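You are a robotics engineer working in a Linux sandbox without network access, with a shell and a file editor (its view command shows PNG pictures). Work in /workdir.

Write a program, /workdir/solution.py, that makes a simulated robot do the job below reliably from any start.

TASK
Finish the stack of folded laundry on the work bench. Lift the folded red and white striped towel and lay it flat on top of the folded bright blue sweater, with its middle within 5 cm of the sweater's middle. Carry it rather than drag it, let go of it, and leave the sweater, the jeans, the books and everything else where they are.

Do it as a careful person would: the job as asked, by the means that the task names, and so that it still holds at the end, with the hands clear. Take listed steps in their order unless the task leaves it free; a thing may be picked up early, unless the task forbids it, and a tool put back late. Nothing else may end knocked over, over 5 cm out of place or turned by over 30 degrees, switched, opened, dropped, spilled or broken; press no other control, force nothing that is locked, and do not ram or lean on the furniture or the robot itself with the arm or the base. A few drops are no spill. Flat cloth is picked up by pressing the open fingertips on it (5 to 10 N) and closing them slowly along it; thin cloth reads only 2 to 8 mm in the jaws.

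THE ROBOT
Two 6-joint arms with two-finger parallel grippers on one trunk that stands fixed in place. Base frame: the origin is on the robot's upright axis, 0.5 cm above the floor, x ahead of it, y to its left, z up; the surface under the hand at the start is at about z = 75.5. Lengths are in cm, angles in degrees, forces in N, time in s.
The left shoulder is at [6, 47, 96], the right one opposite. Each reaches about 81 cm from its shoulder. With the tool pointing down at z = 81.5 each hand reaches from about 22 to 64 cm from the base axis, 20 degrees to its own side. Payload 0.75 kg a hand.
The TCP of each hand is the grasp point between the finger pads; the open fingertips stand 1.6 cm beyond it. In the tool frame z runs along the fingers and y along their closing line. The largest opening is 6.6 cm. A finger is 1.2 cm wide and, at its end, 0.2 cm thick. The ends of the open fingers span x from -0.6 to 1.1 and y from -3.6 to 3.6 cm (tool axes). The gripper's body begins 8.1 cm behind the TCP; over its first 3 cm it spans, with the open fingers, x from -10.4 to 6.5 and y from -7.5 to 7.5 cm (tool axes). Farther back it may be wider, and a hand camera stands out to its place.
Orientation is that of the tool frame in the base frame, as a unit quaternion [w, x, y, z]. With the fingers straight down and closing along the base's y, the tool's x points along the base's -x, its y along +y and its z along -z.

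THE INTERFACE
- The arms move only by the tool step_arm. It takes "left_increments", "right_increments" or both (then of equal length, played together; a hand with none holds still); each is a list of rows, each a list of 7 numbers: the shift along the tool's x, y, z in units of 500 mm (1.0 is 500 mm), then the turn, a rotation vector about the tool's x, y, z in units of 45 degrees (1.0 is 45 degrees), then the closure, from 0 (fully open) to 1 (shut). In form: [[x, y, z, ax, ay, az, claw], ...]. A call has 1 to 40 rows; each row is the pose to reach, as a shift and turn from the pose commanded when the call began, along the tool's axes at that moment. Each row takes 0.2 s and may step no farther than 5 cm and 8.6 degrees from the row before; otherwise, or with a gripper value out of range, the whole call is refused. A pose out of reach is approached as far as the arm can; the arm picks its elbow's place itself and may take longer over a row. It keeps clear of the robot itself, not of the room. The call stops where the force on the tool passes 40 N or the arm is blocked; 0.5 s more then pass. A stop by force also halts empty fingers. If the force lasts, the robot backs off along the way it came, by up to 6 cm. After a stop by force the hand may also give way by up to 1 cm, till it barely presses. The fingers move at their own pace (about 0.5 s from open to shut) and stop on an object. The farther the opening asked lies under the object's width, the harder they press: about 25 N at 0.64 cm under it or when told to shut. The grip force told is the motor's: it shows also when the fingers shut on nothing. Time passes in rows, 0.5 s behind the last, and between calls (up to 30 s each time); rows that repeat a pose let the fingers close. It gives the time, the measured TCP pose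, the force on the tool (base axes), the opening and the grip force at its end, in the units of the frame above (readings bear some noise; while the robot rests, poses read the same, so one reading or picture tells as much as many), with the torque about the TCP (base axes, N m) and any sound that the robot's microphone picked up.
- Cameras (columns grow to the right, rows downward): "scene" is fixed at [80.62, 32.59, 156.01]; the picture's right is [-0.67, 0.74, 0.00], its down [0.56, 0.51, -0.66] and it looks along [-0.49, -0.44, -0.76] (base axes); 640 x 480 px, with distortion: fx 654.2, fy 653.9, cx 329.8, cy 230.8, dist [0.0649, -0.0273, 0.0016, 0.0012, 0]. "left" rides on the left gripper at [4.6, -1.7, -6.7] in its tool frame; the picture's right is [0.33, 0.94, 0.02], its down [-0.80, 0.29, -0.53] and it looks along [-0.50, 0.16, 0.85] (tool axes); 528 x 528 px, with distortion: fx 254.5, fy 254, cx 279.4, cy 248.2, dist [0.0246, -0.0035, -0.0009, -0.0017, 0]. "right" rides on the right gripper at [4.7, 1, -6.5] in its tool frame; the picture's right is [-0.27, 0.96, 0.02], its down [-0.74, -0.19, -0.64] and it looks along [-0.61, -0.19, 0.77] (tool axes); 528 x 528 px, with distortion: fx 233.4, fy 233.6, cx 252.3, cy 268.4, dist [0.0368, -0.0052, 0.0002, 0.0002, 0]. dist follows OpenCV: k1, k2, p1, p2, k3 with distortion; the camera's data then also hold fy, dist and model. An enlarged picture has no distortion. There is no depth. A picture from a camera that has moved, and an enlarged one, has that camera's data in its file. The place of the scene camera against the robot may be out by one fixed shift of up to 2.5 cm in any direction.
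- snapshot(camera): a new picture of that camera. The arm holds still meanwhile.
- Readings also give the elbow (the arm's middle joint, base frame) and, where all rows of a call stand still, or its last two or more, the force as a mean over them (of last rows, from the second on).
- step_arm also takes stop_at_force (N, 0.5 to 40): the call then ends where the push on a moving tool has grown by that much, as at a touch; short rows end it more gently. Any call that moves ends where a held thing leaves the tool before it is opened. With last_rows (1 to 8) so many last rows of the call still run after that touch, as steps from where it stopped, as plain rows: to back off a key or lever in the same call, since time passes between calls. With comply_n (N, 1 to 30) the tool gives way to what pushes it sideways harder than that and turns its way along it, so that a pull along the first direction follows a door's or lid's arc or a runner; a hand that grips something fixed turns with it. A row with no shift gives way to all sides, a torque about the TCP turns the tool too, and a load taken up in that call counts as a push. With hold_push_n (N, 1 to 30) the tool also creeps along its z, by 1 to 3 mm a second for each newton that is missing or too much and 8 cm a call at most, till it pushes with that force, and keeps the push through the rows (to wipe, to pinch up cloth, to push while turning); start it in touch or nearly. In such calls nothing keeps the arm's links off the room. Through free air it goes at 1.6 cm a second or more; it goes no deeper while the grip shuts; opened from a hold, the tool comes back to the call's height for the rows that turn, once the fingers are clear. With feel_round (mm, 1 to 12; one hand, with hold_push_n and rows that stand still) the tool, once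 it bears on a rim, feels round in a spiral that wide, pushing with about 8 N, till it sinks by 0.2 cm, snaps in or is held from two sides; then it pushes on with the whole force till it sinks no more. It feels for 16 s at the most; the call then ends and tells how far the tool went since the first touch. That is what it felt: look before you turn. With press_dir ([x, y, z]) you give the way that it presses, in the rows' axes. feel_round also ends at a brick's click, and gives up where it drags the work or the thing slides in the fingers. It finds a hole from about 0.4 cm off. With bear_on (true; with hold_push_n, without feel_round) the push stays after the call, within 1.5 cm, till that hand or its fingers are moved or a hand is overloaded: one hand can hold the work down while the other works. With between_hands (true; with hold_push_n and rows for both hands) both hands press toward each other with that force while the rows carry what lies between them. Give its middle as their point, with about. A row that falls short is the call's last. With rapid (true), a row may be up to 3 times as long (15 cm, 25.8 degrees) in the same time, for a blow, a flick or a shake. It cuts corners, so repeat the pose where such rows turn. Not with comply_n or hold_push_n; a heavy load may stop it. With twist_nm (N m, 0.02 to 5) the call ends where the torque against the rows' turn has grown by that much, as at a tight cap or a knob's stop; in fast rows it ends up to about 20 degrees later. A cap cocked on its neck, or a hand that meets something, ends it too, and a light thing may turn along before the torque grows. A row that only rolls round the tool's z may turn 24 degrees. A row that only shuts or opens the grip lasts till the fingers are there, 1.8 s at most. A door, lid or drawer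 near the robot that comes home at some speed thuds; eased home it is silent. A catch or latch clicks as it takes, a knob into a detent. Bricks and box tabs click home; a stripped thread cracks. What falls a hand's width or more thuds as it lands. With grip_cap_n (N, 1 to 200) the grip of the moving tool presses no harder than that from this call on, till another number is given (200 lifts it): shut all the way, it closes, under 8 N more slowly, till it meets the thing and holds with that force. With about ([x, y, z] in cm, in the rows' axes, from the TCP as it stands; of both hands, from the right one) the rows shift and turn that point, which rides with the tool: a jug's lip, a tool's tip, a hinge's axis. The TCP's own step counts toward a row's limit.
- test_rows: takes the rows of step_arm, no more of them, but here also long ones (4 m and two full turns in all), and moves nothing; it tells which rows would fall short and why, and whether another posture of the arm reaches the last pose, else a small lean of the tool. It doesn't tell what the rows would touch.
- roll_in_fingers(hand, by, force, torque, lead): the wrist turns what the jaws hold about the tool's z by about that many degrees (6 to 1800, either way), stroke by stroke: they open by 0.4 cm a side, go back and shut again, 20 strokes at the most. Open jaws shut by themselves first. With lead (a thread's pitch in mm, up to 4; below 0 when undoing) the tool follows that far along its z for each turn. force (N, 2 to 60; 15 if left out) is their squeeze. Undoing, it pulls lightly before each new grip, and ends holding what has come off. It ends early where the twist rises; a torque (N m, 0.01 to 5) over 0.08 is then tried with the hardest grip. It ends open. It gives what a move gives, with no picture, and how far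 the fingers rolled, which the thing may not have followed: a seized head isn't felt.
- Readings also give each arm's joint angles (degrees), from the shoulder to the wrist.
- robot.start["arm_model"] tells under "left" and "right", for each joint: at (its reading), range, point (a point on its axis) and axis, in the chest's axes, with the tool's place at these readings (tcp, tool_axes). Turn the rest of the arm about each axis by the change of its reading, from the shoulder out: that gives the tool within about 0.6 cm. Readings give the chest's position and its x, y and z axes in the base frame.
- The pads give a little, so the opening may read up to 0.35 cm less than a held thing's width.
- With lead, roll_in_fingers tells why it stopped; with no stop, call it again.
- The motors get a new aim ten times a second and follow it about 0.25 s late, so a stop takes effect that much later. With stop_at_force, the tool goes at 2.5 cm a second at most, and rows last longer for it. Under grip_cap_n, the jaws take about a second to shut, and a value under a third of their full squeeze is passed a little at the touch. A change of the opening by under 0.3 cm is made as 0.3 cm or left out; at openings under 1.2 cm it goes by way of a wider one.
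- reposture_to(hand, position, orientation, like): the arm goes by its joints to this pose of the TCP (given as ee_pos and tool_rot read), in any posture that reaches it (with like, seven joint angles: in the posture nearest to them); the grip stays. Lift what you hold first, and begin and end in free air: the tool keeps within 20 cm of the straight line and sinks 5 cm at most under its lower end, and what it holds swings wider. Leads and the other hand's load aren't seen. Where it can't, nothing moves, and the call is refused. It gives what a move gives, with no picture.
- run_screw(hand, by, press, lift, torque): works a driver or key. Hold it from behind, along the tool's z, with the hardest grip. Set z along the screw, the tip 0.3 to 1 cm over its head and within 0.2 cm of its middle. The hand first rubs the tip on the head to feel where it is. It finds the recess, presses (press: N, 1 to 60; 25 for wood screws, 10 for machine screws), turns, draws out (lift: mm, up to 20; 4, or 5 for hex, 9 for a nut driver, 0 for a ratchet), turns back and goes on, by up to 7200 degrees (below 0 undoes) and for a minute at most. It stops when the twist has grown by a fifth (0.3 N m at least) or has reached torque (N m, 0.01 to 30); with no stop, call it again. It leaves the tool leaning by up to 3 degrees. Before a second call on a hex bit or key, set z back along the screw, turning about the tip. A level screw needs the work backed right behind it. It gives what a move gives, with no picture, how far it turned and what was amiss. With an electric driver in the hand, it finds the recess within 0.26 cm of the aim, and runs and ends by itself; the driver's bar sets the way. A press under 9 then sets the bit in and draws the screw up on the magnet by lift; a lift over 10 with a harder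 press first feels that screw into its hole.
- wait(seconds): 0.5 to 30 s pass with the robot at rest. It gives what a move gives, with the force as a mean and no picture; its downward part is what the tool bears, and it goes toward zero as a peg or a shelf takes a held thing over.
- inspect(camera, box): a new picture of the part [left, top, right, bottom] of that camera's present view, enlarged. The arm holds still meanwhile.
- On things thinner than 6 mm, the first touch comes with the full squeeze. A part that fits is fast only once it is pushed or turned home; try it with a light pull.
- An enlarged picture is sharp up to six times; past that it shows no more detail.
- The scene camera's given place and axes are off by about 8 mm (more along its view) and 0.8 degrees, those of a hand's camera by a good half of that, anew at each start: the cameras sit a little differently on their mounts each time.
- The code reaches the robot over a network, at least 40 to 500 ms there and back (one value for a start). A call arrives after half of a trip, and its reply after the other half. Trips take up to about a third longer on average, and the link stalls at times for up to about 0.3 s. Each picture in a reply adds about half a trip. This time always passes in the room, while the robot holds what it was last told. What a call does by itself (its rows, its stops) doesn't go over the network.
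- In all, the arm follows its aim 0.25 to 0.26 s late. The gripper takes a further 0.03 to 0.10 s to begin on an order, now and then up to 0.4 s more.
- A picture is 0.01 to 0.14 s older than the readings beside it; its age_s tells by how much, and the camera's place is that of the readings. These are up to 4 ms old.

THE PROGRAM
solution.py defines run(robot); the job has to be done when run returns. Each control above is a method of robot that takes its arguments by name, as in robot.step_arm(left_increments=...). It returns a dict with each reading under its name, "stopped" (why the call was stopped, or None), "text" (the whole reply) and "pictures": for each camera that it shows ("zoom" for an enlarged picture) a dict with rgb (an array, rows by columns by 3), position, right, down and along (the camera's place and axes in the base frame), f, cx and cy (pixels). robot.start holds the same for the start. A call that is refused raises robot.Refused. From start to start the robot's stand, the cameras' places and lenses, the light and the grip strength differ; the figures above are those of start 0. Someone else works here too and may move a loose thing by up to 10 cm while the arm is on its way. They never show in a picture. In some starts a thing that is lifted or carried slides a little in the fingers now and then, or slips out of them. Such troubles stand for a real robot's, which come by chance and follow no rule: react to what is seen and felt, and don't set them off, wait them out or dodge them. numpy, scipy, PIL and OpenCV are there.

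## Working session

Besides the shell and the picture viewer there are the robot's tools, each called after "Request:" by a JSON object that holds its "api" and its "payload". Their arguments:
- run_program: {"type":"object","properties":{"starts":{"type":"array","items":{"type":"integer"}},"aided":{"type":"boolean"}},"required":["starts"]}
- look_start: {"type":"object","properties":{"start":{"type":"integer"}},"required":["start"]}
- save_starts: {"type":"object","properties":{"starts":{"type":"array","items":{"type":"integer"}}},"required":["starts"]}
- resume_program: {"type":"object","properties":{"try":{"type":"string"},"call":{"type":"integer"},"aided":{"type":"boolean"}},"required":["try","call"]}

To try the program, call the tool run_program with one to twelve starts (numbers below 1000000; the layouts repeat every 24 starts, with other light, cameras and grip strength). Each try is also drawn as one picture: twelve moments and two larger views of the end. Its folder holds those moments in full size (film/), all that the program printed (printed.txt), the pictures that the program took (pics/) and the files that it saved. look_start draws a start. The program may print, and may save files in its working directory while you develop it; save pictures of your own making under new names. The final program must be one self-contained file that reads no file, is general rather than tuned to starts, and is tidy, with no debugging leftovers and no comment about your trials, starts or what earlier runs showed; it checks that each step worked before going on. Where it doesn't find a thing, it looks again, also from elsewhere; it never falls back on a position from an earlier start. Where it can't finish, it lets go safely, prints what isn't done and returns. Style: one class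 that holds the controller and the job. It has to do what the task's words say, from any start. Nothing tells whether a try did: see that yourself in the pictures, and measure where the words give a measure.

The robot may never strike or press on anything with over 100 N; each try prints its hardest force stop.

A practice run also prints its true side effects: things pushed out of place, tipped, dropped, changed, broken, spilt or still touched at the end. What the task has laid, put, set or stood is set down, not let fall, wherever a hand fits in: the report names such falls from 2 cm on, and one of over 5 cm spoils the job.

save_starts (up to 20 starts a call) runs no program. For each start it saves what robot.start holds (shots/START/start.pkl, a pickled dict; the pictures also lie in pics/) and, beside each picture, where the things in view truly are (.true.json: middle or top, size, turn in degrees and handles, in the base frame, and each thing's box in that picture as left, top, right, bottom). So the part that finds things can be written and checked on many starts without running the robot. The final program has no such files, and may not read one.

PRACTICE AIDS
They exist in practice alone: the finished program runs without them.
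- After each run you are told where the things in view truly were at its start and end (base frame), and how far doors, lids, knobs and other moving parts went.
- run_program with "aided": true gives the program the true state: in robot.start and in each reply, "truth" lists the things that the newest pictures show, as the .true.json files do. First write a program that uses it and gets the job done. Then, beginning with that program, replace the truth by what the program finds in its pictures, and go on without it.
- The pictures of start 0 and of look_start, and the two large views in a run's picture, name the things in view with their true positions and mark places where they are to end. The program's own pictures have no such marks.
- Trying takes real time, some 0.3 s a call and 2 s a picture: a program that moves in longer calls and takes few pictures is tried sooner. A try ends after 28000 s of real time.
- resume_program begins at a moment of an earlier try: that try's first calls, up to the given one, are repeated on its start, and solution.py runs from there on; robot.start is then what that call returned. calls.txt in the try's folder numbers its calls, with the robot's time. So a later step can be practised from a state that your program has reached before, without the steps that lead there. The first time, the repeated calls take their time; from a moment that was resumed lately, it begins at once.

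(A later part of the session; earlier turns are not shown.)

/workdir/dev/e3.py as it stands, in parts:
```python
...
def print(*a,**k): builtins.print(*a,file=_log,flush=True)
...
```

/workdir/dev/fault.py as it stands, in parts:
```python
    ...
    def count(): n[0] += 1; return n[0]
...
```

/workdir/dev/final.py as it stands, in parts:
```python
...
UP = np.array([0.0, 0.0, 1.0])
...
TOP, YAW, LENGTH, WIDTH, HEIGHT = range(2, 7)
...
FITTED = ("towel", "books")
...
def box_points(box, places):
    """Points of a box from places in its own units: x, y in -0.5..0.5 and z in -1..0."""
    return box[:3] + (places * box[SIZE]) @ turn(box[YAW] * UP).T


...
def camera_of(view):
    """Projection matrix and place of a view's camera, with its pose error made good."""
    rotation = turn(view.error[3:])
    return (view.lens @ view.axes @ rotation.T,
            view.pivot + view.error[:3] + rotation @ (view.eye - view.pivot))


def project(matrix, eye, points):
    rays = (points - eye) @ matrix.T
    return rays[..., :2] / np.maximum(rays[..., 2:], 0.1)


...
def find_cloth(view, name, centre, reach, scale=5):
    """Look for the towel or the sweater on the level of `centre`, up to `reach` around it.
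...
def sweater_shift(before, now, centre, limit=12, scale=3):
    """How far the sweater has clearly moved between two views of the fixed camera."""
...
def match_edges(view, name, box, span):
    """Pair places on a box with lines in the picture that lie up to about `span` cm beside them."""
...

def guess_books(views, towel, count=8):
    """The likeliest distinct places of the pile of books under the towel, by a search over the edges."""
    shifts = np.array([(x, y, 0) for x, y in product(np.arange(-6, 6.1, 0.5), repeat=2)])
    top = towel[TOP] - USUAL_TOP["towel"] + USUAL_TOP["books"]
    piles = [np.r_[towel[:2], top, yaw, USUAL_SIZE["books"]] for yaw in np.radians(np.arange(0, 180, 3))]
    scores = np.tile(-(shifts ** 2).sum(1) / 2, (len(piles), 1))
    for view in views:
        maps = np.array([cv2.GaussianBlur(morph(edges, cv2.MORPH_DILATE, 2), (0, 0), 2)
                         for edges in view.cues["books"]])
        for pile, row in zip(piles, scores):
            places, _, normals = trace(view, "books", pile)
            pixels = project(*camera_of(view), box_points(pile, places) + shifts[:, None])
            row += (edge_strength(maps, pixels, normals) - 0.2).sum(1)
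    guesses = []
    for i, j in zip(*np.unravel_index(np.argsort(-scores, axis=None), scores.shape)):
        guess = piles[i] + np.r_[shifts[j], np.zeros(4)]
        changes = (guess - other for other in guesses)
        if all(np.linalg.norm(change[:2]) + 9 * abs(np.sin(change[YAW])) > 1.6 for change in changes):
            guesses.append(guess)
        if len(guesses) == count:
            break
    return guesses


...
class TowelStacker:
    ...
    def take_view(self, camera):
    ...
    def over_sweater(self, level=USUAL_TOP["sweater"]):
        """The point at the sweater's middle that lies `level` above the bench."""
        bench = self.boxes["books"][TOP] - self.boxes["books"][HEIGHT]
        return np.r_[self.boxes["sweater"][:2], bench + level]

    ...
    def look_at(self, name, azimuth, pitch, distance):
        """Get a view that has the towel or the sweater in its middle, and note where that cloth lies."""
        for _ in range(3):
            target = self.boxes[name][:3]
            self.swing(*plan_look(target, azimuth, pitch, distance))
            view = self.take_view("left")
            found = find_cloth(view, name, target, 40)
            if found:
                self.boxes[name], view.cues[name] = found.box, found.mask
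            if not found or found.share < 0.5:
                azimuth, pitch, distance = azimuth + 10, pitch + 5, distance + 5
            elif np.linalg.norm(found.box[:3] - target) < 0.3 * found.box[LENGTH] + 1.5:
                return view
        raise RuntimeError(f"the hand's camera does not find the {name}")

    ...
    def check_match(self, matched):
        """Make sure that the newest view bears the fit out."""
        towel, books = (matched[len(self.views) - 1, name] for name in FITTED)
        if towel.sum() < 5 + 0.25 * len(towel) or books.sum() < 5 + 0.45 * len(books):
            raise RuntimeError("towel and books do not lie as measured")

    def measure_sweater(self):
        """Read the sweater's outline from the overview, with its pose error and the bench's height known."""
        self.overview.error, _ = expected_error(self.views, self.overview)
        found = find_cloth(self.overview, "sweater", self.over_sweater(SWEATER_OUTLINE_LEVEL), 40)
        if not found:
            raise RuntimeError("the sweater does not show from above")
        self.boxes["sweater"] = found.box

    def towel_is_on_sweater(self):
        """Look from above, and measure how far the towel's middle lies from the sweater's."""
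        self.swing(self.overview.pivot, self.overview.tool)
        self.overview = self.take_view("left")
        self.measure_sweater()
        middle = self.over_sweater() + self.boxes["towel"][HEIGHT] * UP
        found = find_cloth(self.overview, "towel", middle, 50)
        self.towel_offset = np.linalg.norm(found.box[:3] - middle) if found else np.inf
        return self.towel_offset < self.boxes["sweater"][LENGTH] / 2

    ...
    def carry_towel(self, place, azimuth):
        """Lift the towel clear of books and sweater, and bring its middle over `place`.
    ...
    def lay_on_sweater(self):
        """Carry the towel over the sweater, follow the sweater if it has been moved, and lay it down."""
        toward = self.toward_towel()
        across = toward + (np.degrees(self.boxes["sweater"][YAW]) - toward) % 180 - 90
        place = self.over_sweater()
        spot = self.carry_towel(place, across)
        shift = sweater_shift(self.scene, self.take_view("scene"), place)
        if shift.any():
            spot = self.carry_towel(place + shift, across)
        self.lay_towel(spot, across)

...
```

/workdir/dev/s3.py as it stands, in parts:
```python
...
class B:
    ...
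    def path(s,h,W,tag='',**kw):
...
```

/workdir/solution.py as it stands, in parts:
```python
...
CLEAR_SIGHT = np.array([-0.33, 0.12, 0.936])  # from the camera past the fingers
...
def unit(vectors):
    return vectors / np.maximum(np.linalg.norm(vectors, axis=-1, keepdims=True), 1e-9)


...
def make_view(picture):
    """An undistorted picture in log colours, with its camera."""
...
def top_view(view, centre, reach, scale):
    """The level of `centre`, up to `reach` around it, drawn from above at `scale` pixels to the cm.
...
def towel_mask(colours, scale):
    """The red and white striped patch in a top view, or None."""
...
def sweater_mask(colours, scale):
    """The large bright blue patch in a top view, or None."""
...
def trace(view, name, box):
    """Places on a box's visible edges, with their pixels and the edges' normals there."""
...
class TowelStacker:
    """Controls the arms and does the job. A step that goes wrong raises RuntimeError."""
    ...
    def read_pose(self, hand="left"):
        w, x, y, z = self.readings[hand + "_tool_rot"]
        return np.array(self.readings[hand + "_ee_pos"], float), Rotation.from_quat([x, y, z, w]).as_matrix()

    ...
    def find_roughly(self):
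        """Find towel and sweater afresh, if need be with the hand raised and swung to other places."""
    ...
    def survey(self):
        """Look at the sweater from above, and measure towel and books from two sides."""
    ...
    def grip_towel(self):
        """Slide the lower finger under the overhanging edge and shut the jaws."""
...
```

```bash
cd /workdir; ls runs/030_start1043/pics | tr '\n' ' '; cat > dev/fin.py <<'E'
import sys,glob,json,numpy as np,cv2
sys.path.insert(0,'.')
from solution import *
def load(f):
    j=json.load(open(f[:-4]+'.json')); j['rgb']=cv2.imread(f)[...,::-1].copy(); return make_view(j)
d=sys.argv[1]; c=np.array(sys.argv[2:5],float); F=sorted(glob.glob(d+'/pics/*left.png')); out=[]
V=[load(f) for f in F]; last=V[-1]; first=[v for v in V if np.linalg.norm(v.eye-last.eye)<3][0]
for v in (first,last):
    col,_=top_view(v,c,35,5); im=np.clip(np.exp(col)-8,0,255).astype(np.uint8)
    for m,k in ((sweater_mask(col,5),(255,255,0)),(towel_mask(col,5),(0,255,0))):
        if m is not None:
            cv2.drawContours(im,cv2.findContours(m.astype(np.uint8),0,1)[0],-1,k,1); r=cv2.minAreaRect(cv2.findNonZero(m.astype(np.uint8))); print(np.round(np.array(r[0])/5-35,1),np.round(np.array(r[1])/5,1),round(r[2]))
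    out.append(im)
cv2.imwrite('dev/v.png',np.hstack(out)[...,::-1])
E
python dev/fin.py runs/030_start1043 50.8 8.5 77.4
```

```text
000_left.json 000_left.png 000_right.json 000_right.png 000_scene.json 000_scene.png 001_scene.json 001_scene.png 002_left.json 002_left.png 006_left.json 006_left.png 007_scene.json 007_scene.png 009_left.json 009_left.png 012_left.json 012_left.png 014_left.json 014_left.png 017_left.json 017_left.png 021_left.json 021_left.png 030_scene.json 030_scene.png 040_left.json 040_left.png 044_left.json 044_left.png [-1.  -3.6] [31.  36.4] 83
[-0.8  6. ] [34.4 22.9] 17
[ 1.6 -6.1] [21.  18.5] 70
```

View /workdir/dev/v.png

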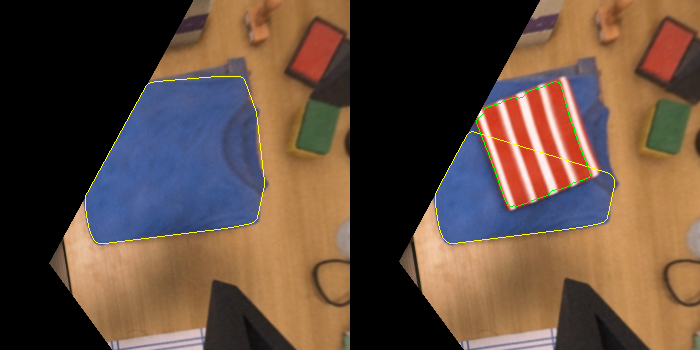

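```bash
cd /workdir && python - <<'E'
import sys,glob,json,pickle,numpy as np
sys.path.insert(0,'.')
from solution import *
np.set_printoptions(precision=2,suppress=True,linewidth=200,legacy='1.25')
R=[]
for f in glob.glob('shots/*/pics/000_left.json')+glob.glob('runs/0*_start1???/pics/000_left.json'):
    j=json.load(open(f)); A=np.array([j['right'],j['down'],j['along']])@np.diag([-1,1,-1.])
    n=unit(np.array([[j['f'],0,j['cx']],[-j['f'],0,528-j['cx']],[0,j['f'],j['cy']],[0,-j['f'],528-j['cy']]]))@A
    R.append((np.degrees(np.arcsin(n@CLEAR_SIGHT)).min(),f.split('/')[1],j['f'],A[2],np.degrees(np.arcsin(n@CLEAR_SIGHT)).round()))
R.sort(key=lambda r:r[0]); print(len(R),np.percentile([r[0] for r in R],[0,5,25,50,100]),np.percentile([r[2] for r in R],[0,50,100]))
for r in R[:8]: print(*r[1:])
print(np.percentile([r[3] for r in R],[0,50,100],axis=0))
E
```

```text
93 [23.   23.88 27.75 30.26 37.72] [225.2 259.7 314. ]
1009 282.1 [-0.61  0.15  0.78] [42. 39. 23. 63.]
013_start1009 282.1 [-0.61  0.15  0.78] [42. 39. 23. 63.]
021_start1019 284.3 [-0.61  0.23  0.76] [37. 43. 23. 63.]
11 275.4 [-0.63  0.16  0.76] [41. 40. 23. 64.]
024_start1031 277.1 [-0.61  0.12  0.78] [43. 39. 24. 63.]
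24 281.6 [-0.61  0.17  0.77] [41. 39. 24. 62.]
3 278.4 [-0.59  0.17  0.79] [42. 40. 24. 63.]
024_start1028 274.3 [-0.64  0.14  0.76] [42. 39. 24. 63.]
[[-0.65  0.08  0.75]
 [-0.56  0.16  0.81]
 [-0.48  0.23  0.86]]
```

```bash
cd /workdir && python - <<'E'
s=open('dev/final.py').read()
def rep(a,b):
    global s
    assert s.count(a)==1,a
    s=s.replace(a,b)
rep('''    def towel_is_on_sweater(self):
''','''    def track_sweater(self):
        """The middle of the sweater's top, with any move since the survey that the fixed camera shows."""
        place = self.over_sweater()
        return place + sweater_shift(self.scene, self.take_view("scene"), place)

    def towel_is_on_sweater(self):
''')
rep('''        self.overview = self.take_view("left")
        self.measure_sweater()
        middle = self.over_sweater() + self.boxes["towel"][HEIGHT] * UP
        found = find_cloth(self.overview, "towel", middle, 50)
''','''        view = self.take_view("left")
        view.error = self.overview.error
        middle = self.track_sweater() + self.boxes["towel"][HEIGHT] * UP
        found = find_cloth(view, "towel", middle, 50)
''')
rep('''        place = self.over_sweater()
        spot = self.carry_towel(place, across)
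        shift = sweater_shift(self.scene, self.take_view("scene"), place)
        if shift.any():
            spot = self.carry_towel(place + shift, across)
''','''        spot = self.carry_towel(self.over_sweater(), across)
        place = self.track_sweater()
        if np.linalg.norm(place - self.over_sweater()) > 1:
            spot = self.carry_towel(place, across)
''')
open('dev/final.py','w').write(s)
E
cp dev/final.py solution.py && python -c "import solution"; awk 'length>110' solution.py
```

```text
(no output)
```

Request:
{"api": "run_program", "payload": {"starts": [1047]}}

```text
start 1047: the program ran to its end; ended at 75 s after 49 calls; force stops 0; side effects: none; picture: runs/031_start1047/film.png
truly, at the start (base frame, cm): folded tea towel middle [51.7, -7.1, 89.5], turned 123.0 degrees; folded sweater middle [49.9, 19.2, 82.6], turned -84.0 degrees; folded jeans middle [50.4, 15.2, 78.2], turned -84.0 degrees; book middle [52.9, -7.7, 87.1], turned 8.0 degrees; book middle [52.9, -7.7, 84.1], turned 6.0 degrees; book middle [52.9, -7.7, 81.1], turned -174.0 degrees; recipe card middle [40.5, -36.4, 76.8], turned -52.0 degrees; fabric mist bottle middle [59.1, -73.7, 119.8], turned -94.0 degrees; book middle [52.9, -7.7, 78.1], turned 6.0 degrees; recipe card middle [52.3, -37.9, 76.8], turned -81.0 degrees; eject key middle [69.4, -65.6, 91.1], slid to -0.0 (shut 0.0, open 0.8)
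truly, at the end (base frame, cm): folded tea towel middle [49.6, 18.5, 86.3], turned 118.0 degrees; folded sweater middle [49.9, 19.2, 82.6], turned -84.0 degrees; recipe card middle [40.5, -36.4, 76.8], turned -52.0 degrees; fabric mist bottle middle [59.1, -73.7, 119.8], turned -94.0 degrees; folded jeans middle [50.4, 15.2, 78.2], turned -84.0 degrees; book middle [52.9, -7.6, 87.1], turned 8.0 degrees; recipe card middle [52.3, -37.9, 76.8], turned -81.0 degrees; eject key middle [69.4, -65.6, 91.1], slid to -0.0 (shut 0.0, open 0.8); book middle [52.9, -7.6, 84.1], turned 6.0 degrees
truly, parts that move: eject key slides from 0 (shut) to 8 (open) mm: -0 at the start, -0 to -0 on the way, -0 at the end; right bench drawer slides from 0 (shut) to 320 (open) mm: 0 at the start, 0 to 0 on the way, 0 at the end; disc player play key slides from 0 (shut) to 2 (open) mm: -0 at the start, -0 to -0 on the way, -0 at the end; disc player open catch slides from 0 (shut) to 6 (open) mm: -0 at the start, -0 to -0 on the way, -0 at the end; disc player skip key slides from 0 (shut) to 2 (open) mm: -0 at the start, -0 to -0 on the way, -0 at the end
Setback: towel and books do not lie as measured.
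Done: the towel lies 0.8 cm from the sweater's middle.
```

```bash
cd /workdir && ls runs/031_start1047/pics/*.png | xargs -n1 basename | tr '\n' ' '; head -24 runs/031_start1047/calls.txt | cut -c1-50 | tr '\n' ';'; python - <<'E'
import glob,cv2,numpy as np
F=sorted(glob.glob('/workdir/runs/031_start1047/pics/*left.png'))[3:11]
I=[cv2.putText(cv2.resize(cv2.imread(f),(352,352),interpolation=cv2.INTER_AREA),f[-12:-9],(5,20),0,.7,(0,255,255),2) for f in F]
cv2.imwrite('/workdir/dev/v.png',np.vstack([np.hstack(I[:4]),np.hstack(I[4:8])]))
E
```

```text
000_left.png 000_right.png 000_scene.png 001_scene.png 002_left.png 004_left.png 005_scene.png 007_left.png 010_left.png 012_left.png 016_left.png 021_scene.png 022_left.png 024_left.png 025_scene.png 027_left.png 030_left.png 032_left.png 036_left.png 046_scene.png 054_left.png 058_left.png 059_scene.png 1 0.1 s snapshot;2 0.2 s snapshot;3 2.3 s step_arm;4 2.3 s snapshot;5 2.5 s snapshot;6 5.1 s step_arm;7 5.1 s snapshot;8 8.0 s step_arm;9 8.0 s snapshot;10 11.7 s step_arm;11 11.7 s snapshot;12 14.6 s step_arm;13 16.6 s step_arm;14 16.6 s snapshot;15 19.1 s step_arm;16 20.5 s step_arm;17 22.6 s step_arm;18 22.7 s snapshot;19 22.8 s snapshot;20 27.2 s step_arm;21 27.3 s snapshot;22 27.4 s snapshot;23 30.2 s step_arm;24 30.3 s snapshot;
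```

View /workdir/dev/v.png

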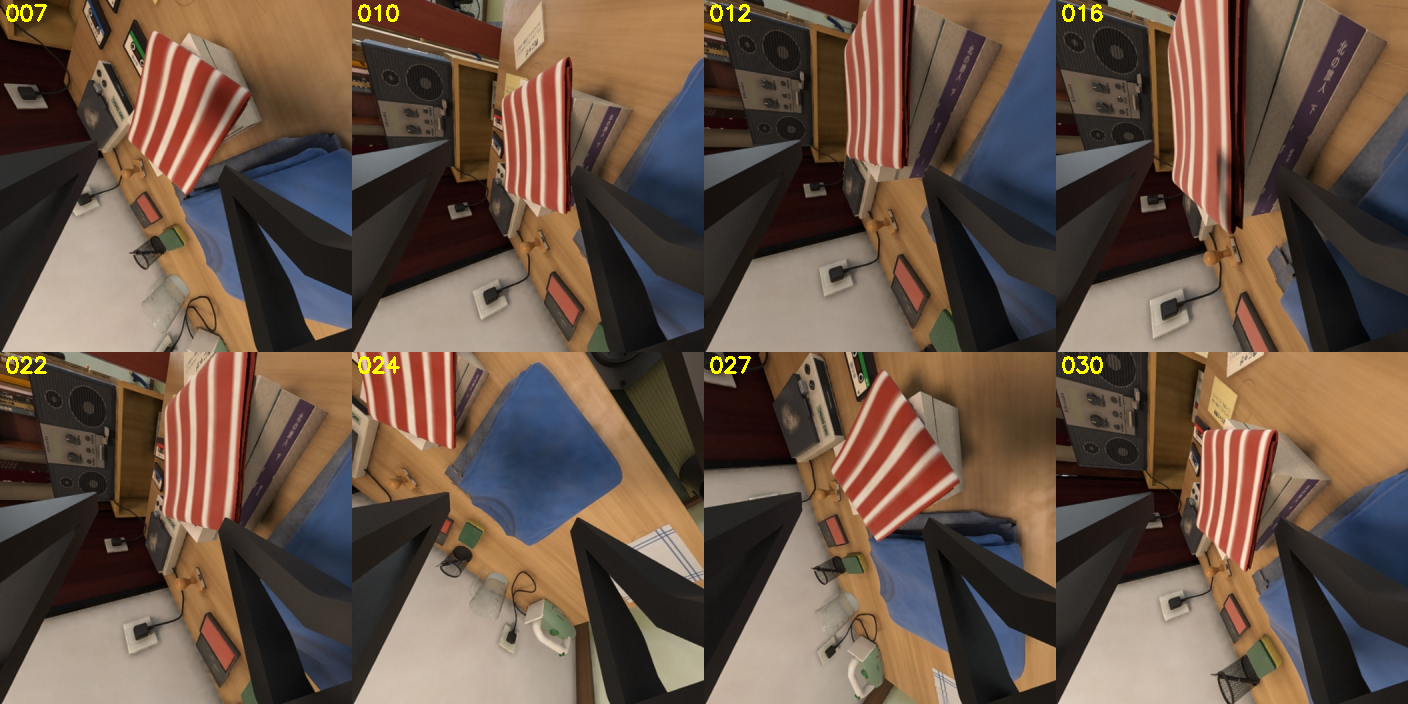

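```bash
cd /workdir && cat > dev/re.py.txt <<'E'
E
rm dev/re.py.txt; cat > dev/replay.py <<'E'
import sys,glob,json,pickle,numpy as np,cv2
sys.path.insert(0,'.')
from solution import *
np.set_printoptions(precision=2,suppress=True,linewidth=200,legacy='1.25')
d=sys.argv[1]; S=pickle.load(open(f"shots/{int(d.split('start')[1])%24}/start.pkl",'rb'))
def load(f):
    j=json.load(open(f[:-4]+'.json')); j['rgb']=cv2.imread(f)[...,::-1].copy(); return j
Q={c:[load(f) for f in sorted(glob.glob(f'{d}/pics/*{c}.png'))] for c in('left','scene')}
class R: start=S; Refused=KeyError
J=TowelStacker(R); p0,t0=J.read_pose(); v0=make_view(Q['left'].pop(0)); Q['scene'].pop(0); cur=[p0,t0]
def snap(camera):
    p=Q[camera].pop(0)
    if camera=='left':
        v=make_view(p); M=v.axes.T@v0.axes; cur[:]=v.eye+M@(p0-v0.eye),M@t0
    return dict(pictures={camera:p})
R.snapshot=snap; J.read_pose=lambda h='left':tuple(cur)
J.swing=J.reach=J.command=lambda *a,**k:0
cm=J.check_match; ims=[]
def check(m):
    print([(k[1][0],int(w.sum()),len(w)) for k,w in m.items()],J.boxes['towel'],J.boxes['books'][:4])
    v=J.views[-1]; im=np.clip(np.exp(v.colours)-8,0,255).astype(np.uint8)
    cv2.drawContours(im,cv2.findContours(np.uint8(v.cues['towel']>.5),0,1)[0],-1,(0,0,255),1)
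    for n,c in(('towel',(0,255,0)),('books',(255,255,0))):
        for p in trace(v,n,J.boxes[n])[1]: cv2.circle(im,tuple(int(x) for x in p),1,c,-1)
    ims.append(im[:380,200:]); cm(m)
J.check_match=check
for i in range(3):
    try: J.find_roughly(); J.survey(); J.grip_towel(); break
    except RuntimeError as e: print(e)
ims+=[0*ims[0]]*(-len(ims)%3); cv2.imwrite('dev/v.png',np.vstack([np.hstack(ims[i:i+3]) for i in range(0,len(ims),3)])[...,::-1])
E
python dev/replay.py runs/031_start1047
```

```text
[('t', 32, 48), ('b', 39, 52), ('t', 35, 48), ('b', 46, 72)] [51.27 -6.94 90.24  2.18 15.62 16.01  0.99] [52.48 -7.77 89.08  0.15]
[('t', 33, 48), ('b', 40, 51), ('t', 36, 48), ('b', 43, 71), ('t', 28, 42), ('b', 72, 90)] [51.41 -7.01 90.09  2.17 15.62 16.24  0.99] [52.68 -7.96 88.93  0.13]
[('t', 32, 48), ('b', 41, 51), ('t', 36, 48), ('b', 43, 70), ('t', 29, 42), ('b', 71, 88), ('t', 14, 38), ('b', 62, 87)] [51.51 -6.97 90.1   2.16 15.61 16.23  0.99] [52.74 -7.96 88.95  0.12]
towel and books do not lie as measured
[('t', 38, 48), ('b', 34, 55), ('t', 35, 48), ('b', 56, 80)] [50.89 -7.27 90.66  0.59 16.19 15.84  1.  ] [52.49 -8.22 89.5   0.1 ]
[('t', 38, 48), ('b', 42, 51), ('t', 34, 48), ('b', 55, 77), ('t', 25, 41), ('b', 73, 89)] [51.3  -7.32 90.14  0.58 16.49 16.12  0.99] [52.67 -7.98 88.99  0.11]
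[('t', 38, 48), ('b', 42, 52), ('t', 35, 48), ('b', 56, 76), ('t', 26, 41), ('b', 73, 89), ('t', 14, 38), ('b', 65, 86)] [51.4  -7.32 90.15  0.58 16.55 16.15  0.99] [52.72 -7.98 89.    0.11]
```

View /workdir/dev/v.png

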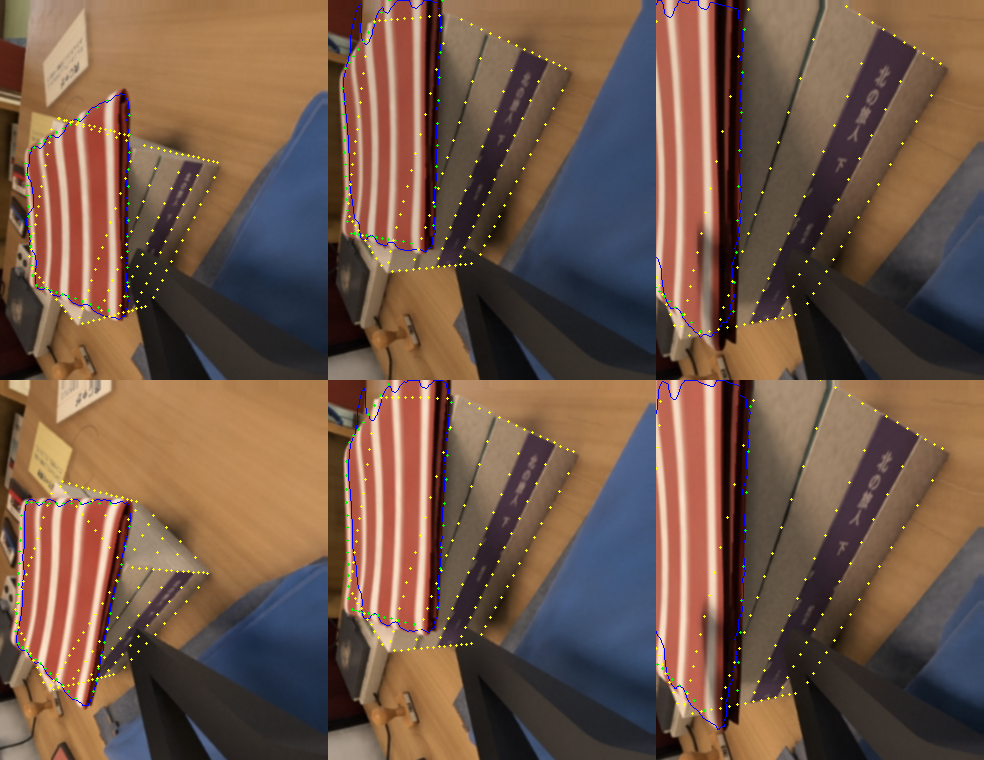

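```bash
cd /workdir && python - <<'E'
s=open('dev/replay.py').read()
a=s.index("def check(m):")
s=s[:a]+'''out=[]
def check(m):
    t,b=(m[len(J.views)-1,n] for n in FITTED); v=J.views[-1]
    f=lambda w:((w.sum()-5)/len(w),(np.count_nonzero(w)-5)/len(w))
    neg=np.max([f(match_edges(v,'towel',J.boxes['towel']+np.r_[s,np.zeros(5)],0.6)[2]) for s in((2,0),(-2,0),(0,2),(0,-2))],0)
    out.append([*f(t),*neg,f(b)[0]])
J.check_match=check
J.find_roughly(); J.survey(); J.grip_towel(); o=np.array(out)
print(d[-4:],'towel sum/count',o[:,:2].min(0),'moved',o[:,2:4].max(0),'books',o[:,4])
'''
open('dev/replay2.py','w').write(s)
E
nproc; ls -d runs/02[3459]_start1* runs/03[01]_start1* runs/013_* runs/021_* | grep -v 1038 | OMP_NUM_THREADS=1 xargs -P4 -n1 python dev/replay2.py 2>&1 | sort | tee /tmp/r2.txt | cut -c1-90 | head -50
```

```text
2
                      ~~~~~~~~^^
                      ~~~~~~~~^^
                      ~~~~~~~~^^
                      ~~~~~~~~^^
                      ~~~~~~~~^^
                      ~~~~~~~~^^
                      ~~~~~~~~^^
                      ~~~~~~~~^^
                      ~~~~~~~~^^
                      ~~~~~~~~^^
                     ~~~~~~~~~~~~~~~~~~~^^^^^^^^^^^^^^^
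                     ~~~~~~~~~~~~~~~~~~~^^^^^^^^^^^^^^^
                     ~~~~~~~~~~~~~~~~~~~^^^^^^^^^^^^^^^
                     ~~~~~~~~~~~~~~~~~~~^^^^^^^^^^^^^^^
                     ~~~~~~~~~~~~~~~~~~~^^^^^^^^^^^^^^^
                     ~~~~~~~~~~~~~~~~~~~^^^^^^^^^^^^^^^
                     ~~~~~~~~~~~~~~~~~~~^^^^^^^^^^^^^^^
                     ~~~~~~~~~~~~~~~~~~~^^^^^^^^^^^^^^^
                     ~~~~~~~~~~~~~~~~~~~^^^^^^^^^^^^^^^
                     ~~~~~~~~~~~~~~~~~~~^^^^^^^^^^^^^^^
                 ~~~~~~~~~~~~~~^^^^^^^^^
                 ~~~~~~~~~~~~~~^^^^^^^^^
                 ~~~~~~~~~~~~~~^^^^^^^^^
                 ~~~~~~~~~~~~~~^^^^^^^^^
                 ~~~~~~~~~~~~~~^^^^^^^^^
                 ~~~~~~~~~~~~~~^^^^^^^^^
                 ~~~~~~~~~~~~~~^^^^^^^^^
                 ~~~~~~~~~~~~~~^^^^^^^^^
                 ~~~~~~~~~~~~~~^^^^^^^^^
                 ~~~~~~~~~~~~~~^^^^^^^^^
    J.find_roughly(); J.survey(); J.grip_towel(); o=np.array(out)
    J.find_roughly(); J.survey(); J.grip_towel(); o=np.array(out)
    J.find_roughly(); J.survey(); J.grip_towel(); o=np.array(out)
    J.find_roughly(); J.survey(); J.grip_towel(); o=np.array(out)
    J.find_roughly(); J.survey(); J.grip_towel(); o=np.array(out)
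    J.find_roughly(); J.survey(); J.grip_towel(); o=np.array(out)
    J.find_roughly(); J.survey(); J.grip_towel(); o=np.array(out)
    J.find_roughly(); J.survey(); J.grip_towel(); o=np.array(out)
    J.find_roughly(); J.survey(); J.grip_towel(); o=np.array(out)
    J.find_roughly(); J.survey(); J.grip_towel(); o=np.array(out)
    p=Q[camera].pop(0)
    p=Q[camera].pop(0)
    p=Q[camera].pop(0)
    p=Q[camera].pop(0)
    p=Q[camera].pop(0)
    p=Q[camera].pop(0)
    p=Q[camera].pop(0)
    p=Q[camera].pop(0)
    p=Q[camera].pop(0)
    p=Q[camera].pop(0)
```

```bash
cd /workdir && grep '^1' /tmp/r2.txt | sed 's/towel sum.count//; s/books.*\[/b [/' | sort -k2 | head -14; grep -c '^1' /tmp/r2.txt; grep '^1' /tmp/r2.txt | tr -d '[]' | awk '{if(!m||$5<m)m=$5; for(i=10;i<=12;i++) if(!b||$i<b)b=$i} END{print "min count",m,"min books",b}'
```

```text
1044  [0.17 0.4 ] moved [0.49 0.86] b [0.73 0.24 0.27]
1047  [0.24 0.61] moved [0.35 0.76] b [0.57 0.75 0.66]
1003  [0.37 0.56] moved [0.45 0.84] b [0.73 0.74 0.73]
1031  [0.4 0.8] moved [0.27 0.75] b [0.68 0.76 0.72]
1035  [0.42 0.78] moved [0.36 0.7 ] b [0.73 0.81 0.74]
1046  [0.45 0.78] moved [0.16 0.76] b [0.76 0.69 0.8 ]
1010  [0.51 0.81] moved [0.42 0.78] b [0.73 0.77 0.67]
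1005  [0.54 0.78] moved [0.5  0.77] b [0.69 0.75 0.63]
1030  [0.55 0.83] moved [0.41 0.73] b [0.67 0.78 0.71]
1007  [0.56 0.78] moved [0.34 0.82] b [0.77 0.81 0.83]
1032  [0.56 0.84] moved [0.49 0.8 ] b [0.7  0.79 0.64]
1027  [0.57 0.81] moved [0.43 0.67] b [0.73 0.76 0.72]
1008  [0.57 0.81] moved [0.52 0.8 ] b [0.71 0.81 0.64]
1026  [0.57 0.85] moved [0.38 0.79] b [0.74 0.7  0.79]
34
min count 0.4 min books 0.02
```

```bash
cd /workdir && python - <<'E'
s=open('dev/replay.py').read()
a=s.index("def check(m):")
s=s[:a]+'''out=[]
def overlap(view, box):
    corners = box_points(box, np.array(list(product((-0.5, 0.5), (-0.5, 0.5), (-1, 0)))))
    outline = cv2.convexHull(project(*camera_of(view), corners).round().astype(np.int32))
    fitted = cv2.fillConvexPoly(np.zeros(view.hidden.shape, np.uint8), outline, 1)[~view.hidden] > 0
    seen = view.cues["towel"][~view.hidden] > 0.5
    return (fitted & seen).sum() / max((fitted | seen).sum(), 1)
def check(m):
    t,b=(m[len(J.views)-1,n] for n in FITTED); v=J.views[-1]; T=J.boxes['towel']
    neg=max(overlap(v,T+np.r_[s,np.zeros(5)]) for s in((3,0),(-3,0),(0,3),(0,-3)))
    out.append([overlap(v,T),neg,(b.sum()-5)/len(b)])
J.check_match=check
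J.find_roughly(); J.survey(); J.grip_towel(); o=np.array(out)
print(round(o[:,0].min(),2),d[-4:],o[:,0],'moved',o[:,1],'books',round(o[:,2].min(),2),'fingers',round(J.shift_score,2))
'''
open('dev/replay2.py','w').write(s)
E
ls -d runs/02[3459]_start1* runs/03[01]_start1* runs/013_* | grep -v 1038 | OMP_NUM_THREADS=1 xargs -P2 -n1 python dev/replay2.py 2>/dev/null | sort > /tmp/r2.txt; head -7 /tmp/r2.txt; echo ...; tail -2 /tmp/r2.txt; echo; awk '$(NF-2)<0.6' /tmp/r2.txt
```

```text
0.7 1044 [0.89 0.7  0.82] moved [0.6  0.73 0.66] books 0.24 fingers 0.5
0.74 1003 [0.74 0.94 0.95] moved [0.59 0.8  0.87] books 0.73 fingers 0.5
0.83 1047 [0.93 0.92 0.83] moved [0.6  0.7  0.62] books 0.57 fingers 0.5
0.88 1007 [0.95 0.94 0.88] moved [0.61 0.73 0.69] books 0.77 fingers 0.6
0.88 1008 [0.95 0.94 0.88] moved [0.64 0.81 0.81] books 0.64 fingers 0.5
0.88 1033 [0.88 0.89 0.94] moved [0.61 0.6  0.61] books 0.69 fingers 0.5
0.89 1028 [0.89 0.93 0.94] moved [0.6  0.72 0.74] books 0.75 fingers 0.52
...
0.94 1036 [0.94 0.94 0.94] moved [0.64 0.64 0.62] books 0.63 fingers 0.5
0.95 1004 [0.95 0.95 0.96] moved [0.71 0.69 0.74] books 0.02 fingers 0.5

0.7 1044 [0.89 0.7  0.82] moved [0.6  0.73 0.66] books 0.24 fingers 0.5
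0.83 1047 [0.93 0.92 0.83] moved [0.6  0.7  0.62] books 0.57 fingers 0.5
0.92 1041 [0.93 0.92 0.93] moved [0.59 0.64 0.65] books 0.58 fingers 0.5
0.93 1025 [0.93 0.93 0.95] moved [0.69 0.81 0.87] books 0.58 fingers 0.5
0.95 1004 [0.95 0.95 0.96] moved [0.71 0.69 0.74] books 0.02 fingers 0.5
```

Request:
{"api": "save_starts", "payload": {"starts": [1037,1039,1040,1041,1042,1043,1044,1045,1046,1047]}}

```text
shots/1037: start.pkl, pics/000_scene.true.json, pics/000_right.true.json, pics/000_left.true.json
shots/1039: start.pkl, pics/000_scene.true.json, pics/000_right.true.json, pics/000_left.true.json
shots/1040: start.pkl, pics/000_scene.true.json, pics/000_right.true.json, pics/000_left.true.json
shots/1041: start.pkl, pics/000_scene.true.json, pics/000_right.true.json, pics/000_left.true.json
shots/1042: start.pkl, pics/000_scene.true.json, pics/000_right.true.json, pics/000_left.true.json
shots/1043: start.pkl, pics/000_scene.true.json, pics/000_right.true.json, pics/000_left.true.json
shots/1044: start.pkl, pics/000_scene.true.json, pics/000_right.true.json, pics/000_left.true.json
shots/1045: start.pkl, pics/000_scene.true.json, pics/000_right.true.json, pics/000_left.true.json
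shots/1046: start.pkl, pics/000_scene.true.json, pics/000_right.true.json, pics/000_left.true.json
shots/1047: start.pkl, pics/000_scene.true.json, pics/000_right.true.json, pics/000_left.true.json
```

```bash
cd /workdir; for f in dev/replay.py dev/replay2.py; do python - $f <<'E'
import sys
s=open(sys.argv[1]).read()
a=s.index("d=sys.argv[1]"); b=s.index("def load")
s=s[:a]+'''import os
d=sys.argv[1]; S=pickle.load(open(d+'/rec.pkl','rb'))['start'] if os.path.exists(d+'/rec.pkl') else pickle.load(open(f"shots/{d.split('start')[1]}/start.pkl",'rb'))
'''+s[b:]
open(sys.argv[1],'w').write(s)
E
done; ls -d runs/02[3459]_start1* runs/03[01]_start1* runs/013_* | grep -v 1038 | OMP_NUM_THREADS=1 xargs -P2 -n1 python dev/replay2.py 2>/dev/null | sort > /tmp/r2.txt; wc -l < /tmp/r2.txt; head -5 /tmp/r2.txt; echo; awk '$(NF-2)<0.6 || $NF<0.8' /tmp/r2.txt
```

```text
34
0.7 1003 [0.7  0.94 0.96] moved [0.56 0.8  0.88] books 0.76 fingers 0.88
0.83 1047 [0.94 0.91 0.83] moved [0.64 0.7  0.62] books 0.68 fingers 0.97
0.88 1006 [0.88 0.94 0.95] moved [0.63 0.66 0.64] books 0.76 fingers 0.98
0.88 1033 [0.88 0.89 0.94] moved [0.62 0.6  0.6 ] books 0.69 fingers 0.97
0.89 1007 [0.94 0.95 0.89] moved [0.63 0.72 0.7 ] books 0.79 fingers 0.96

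0.93 1046 [0.95 0.93 0.95] moved [0.57 0.6  0.6 ] books 0.72 fingers 0.76
```

```bash
cd /workdir && python - <<'E'
s=open('dev/final.py').read()
def rep(a,b):
    global s
    assert s.count(a)==1,a
    s=s.replace(a,b)
rep('''def guess_books(''','''def towel_overlap(view, box):
    """How well the towel's box and the towel in the picture cover each other (0..1)."""
    corners = box_points(box, np.array(list(product((-0.5, 0.5), (-0.5, 0.5), (-1, 0)))))
    outline = cv2.convexHull(project(*camera_of(view), corners).round().astype(np.int32))
    fitted = cv2.fillConvexPoly(np.zeros(view.hidden.shape, np.uint8), outline, 1)[~view.hidden] > 0
    seen = view.cues["towel"][~view.hidden] > 0.5
    return (fitted & seen).sum() / max((fitted | seen).sum(), 1)


def guess_books(''')
rep('''        towel, books = (matched[len(self.views) - 1, name] for name in FITTED)
        if towel.sum() < 5 + 0.25 * len(towel) or books.sum() < 5 + 0.45 * len(books):
            raise RuntimeError("towel and books do not lie as measured")
''','''        if towel_overlap(self.views[-1], self.boxes["towel"]) < 0.7:
            raise RuntimeError("the towel does not lie as measured")
        edges = matched[len(self.views) - 1, "books"]
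        if edges.sum() < 5 + 0.45 * len(edges):
            raise RuntimeError("the books do not lie as measured")
''')
open('dev/final.py','w').write(s)
E
cp dev/final.py solution.py && awk 'length>110' solution.py && python dev/replay.py runs/031_start1047 | cut -c1-60
```

```text
[('t', 32, 48), ('b', 40, 52), ('t', 33, 46), ('b', 43, 57)]
[('t', 32, 48), ('b', 39, 51), ('t', 34, 46), ('b', 41, 54),
[('t', 32, 48), ('b', 40, 51), ('t', 34, 46), ('b', 40, 52),
```

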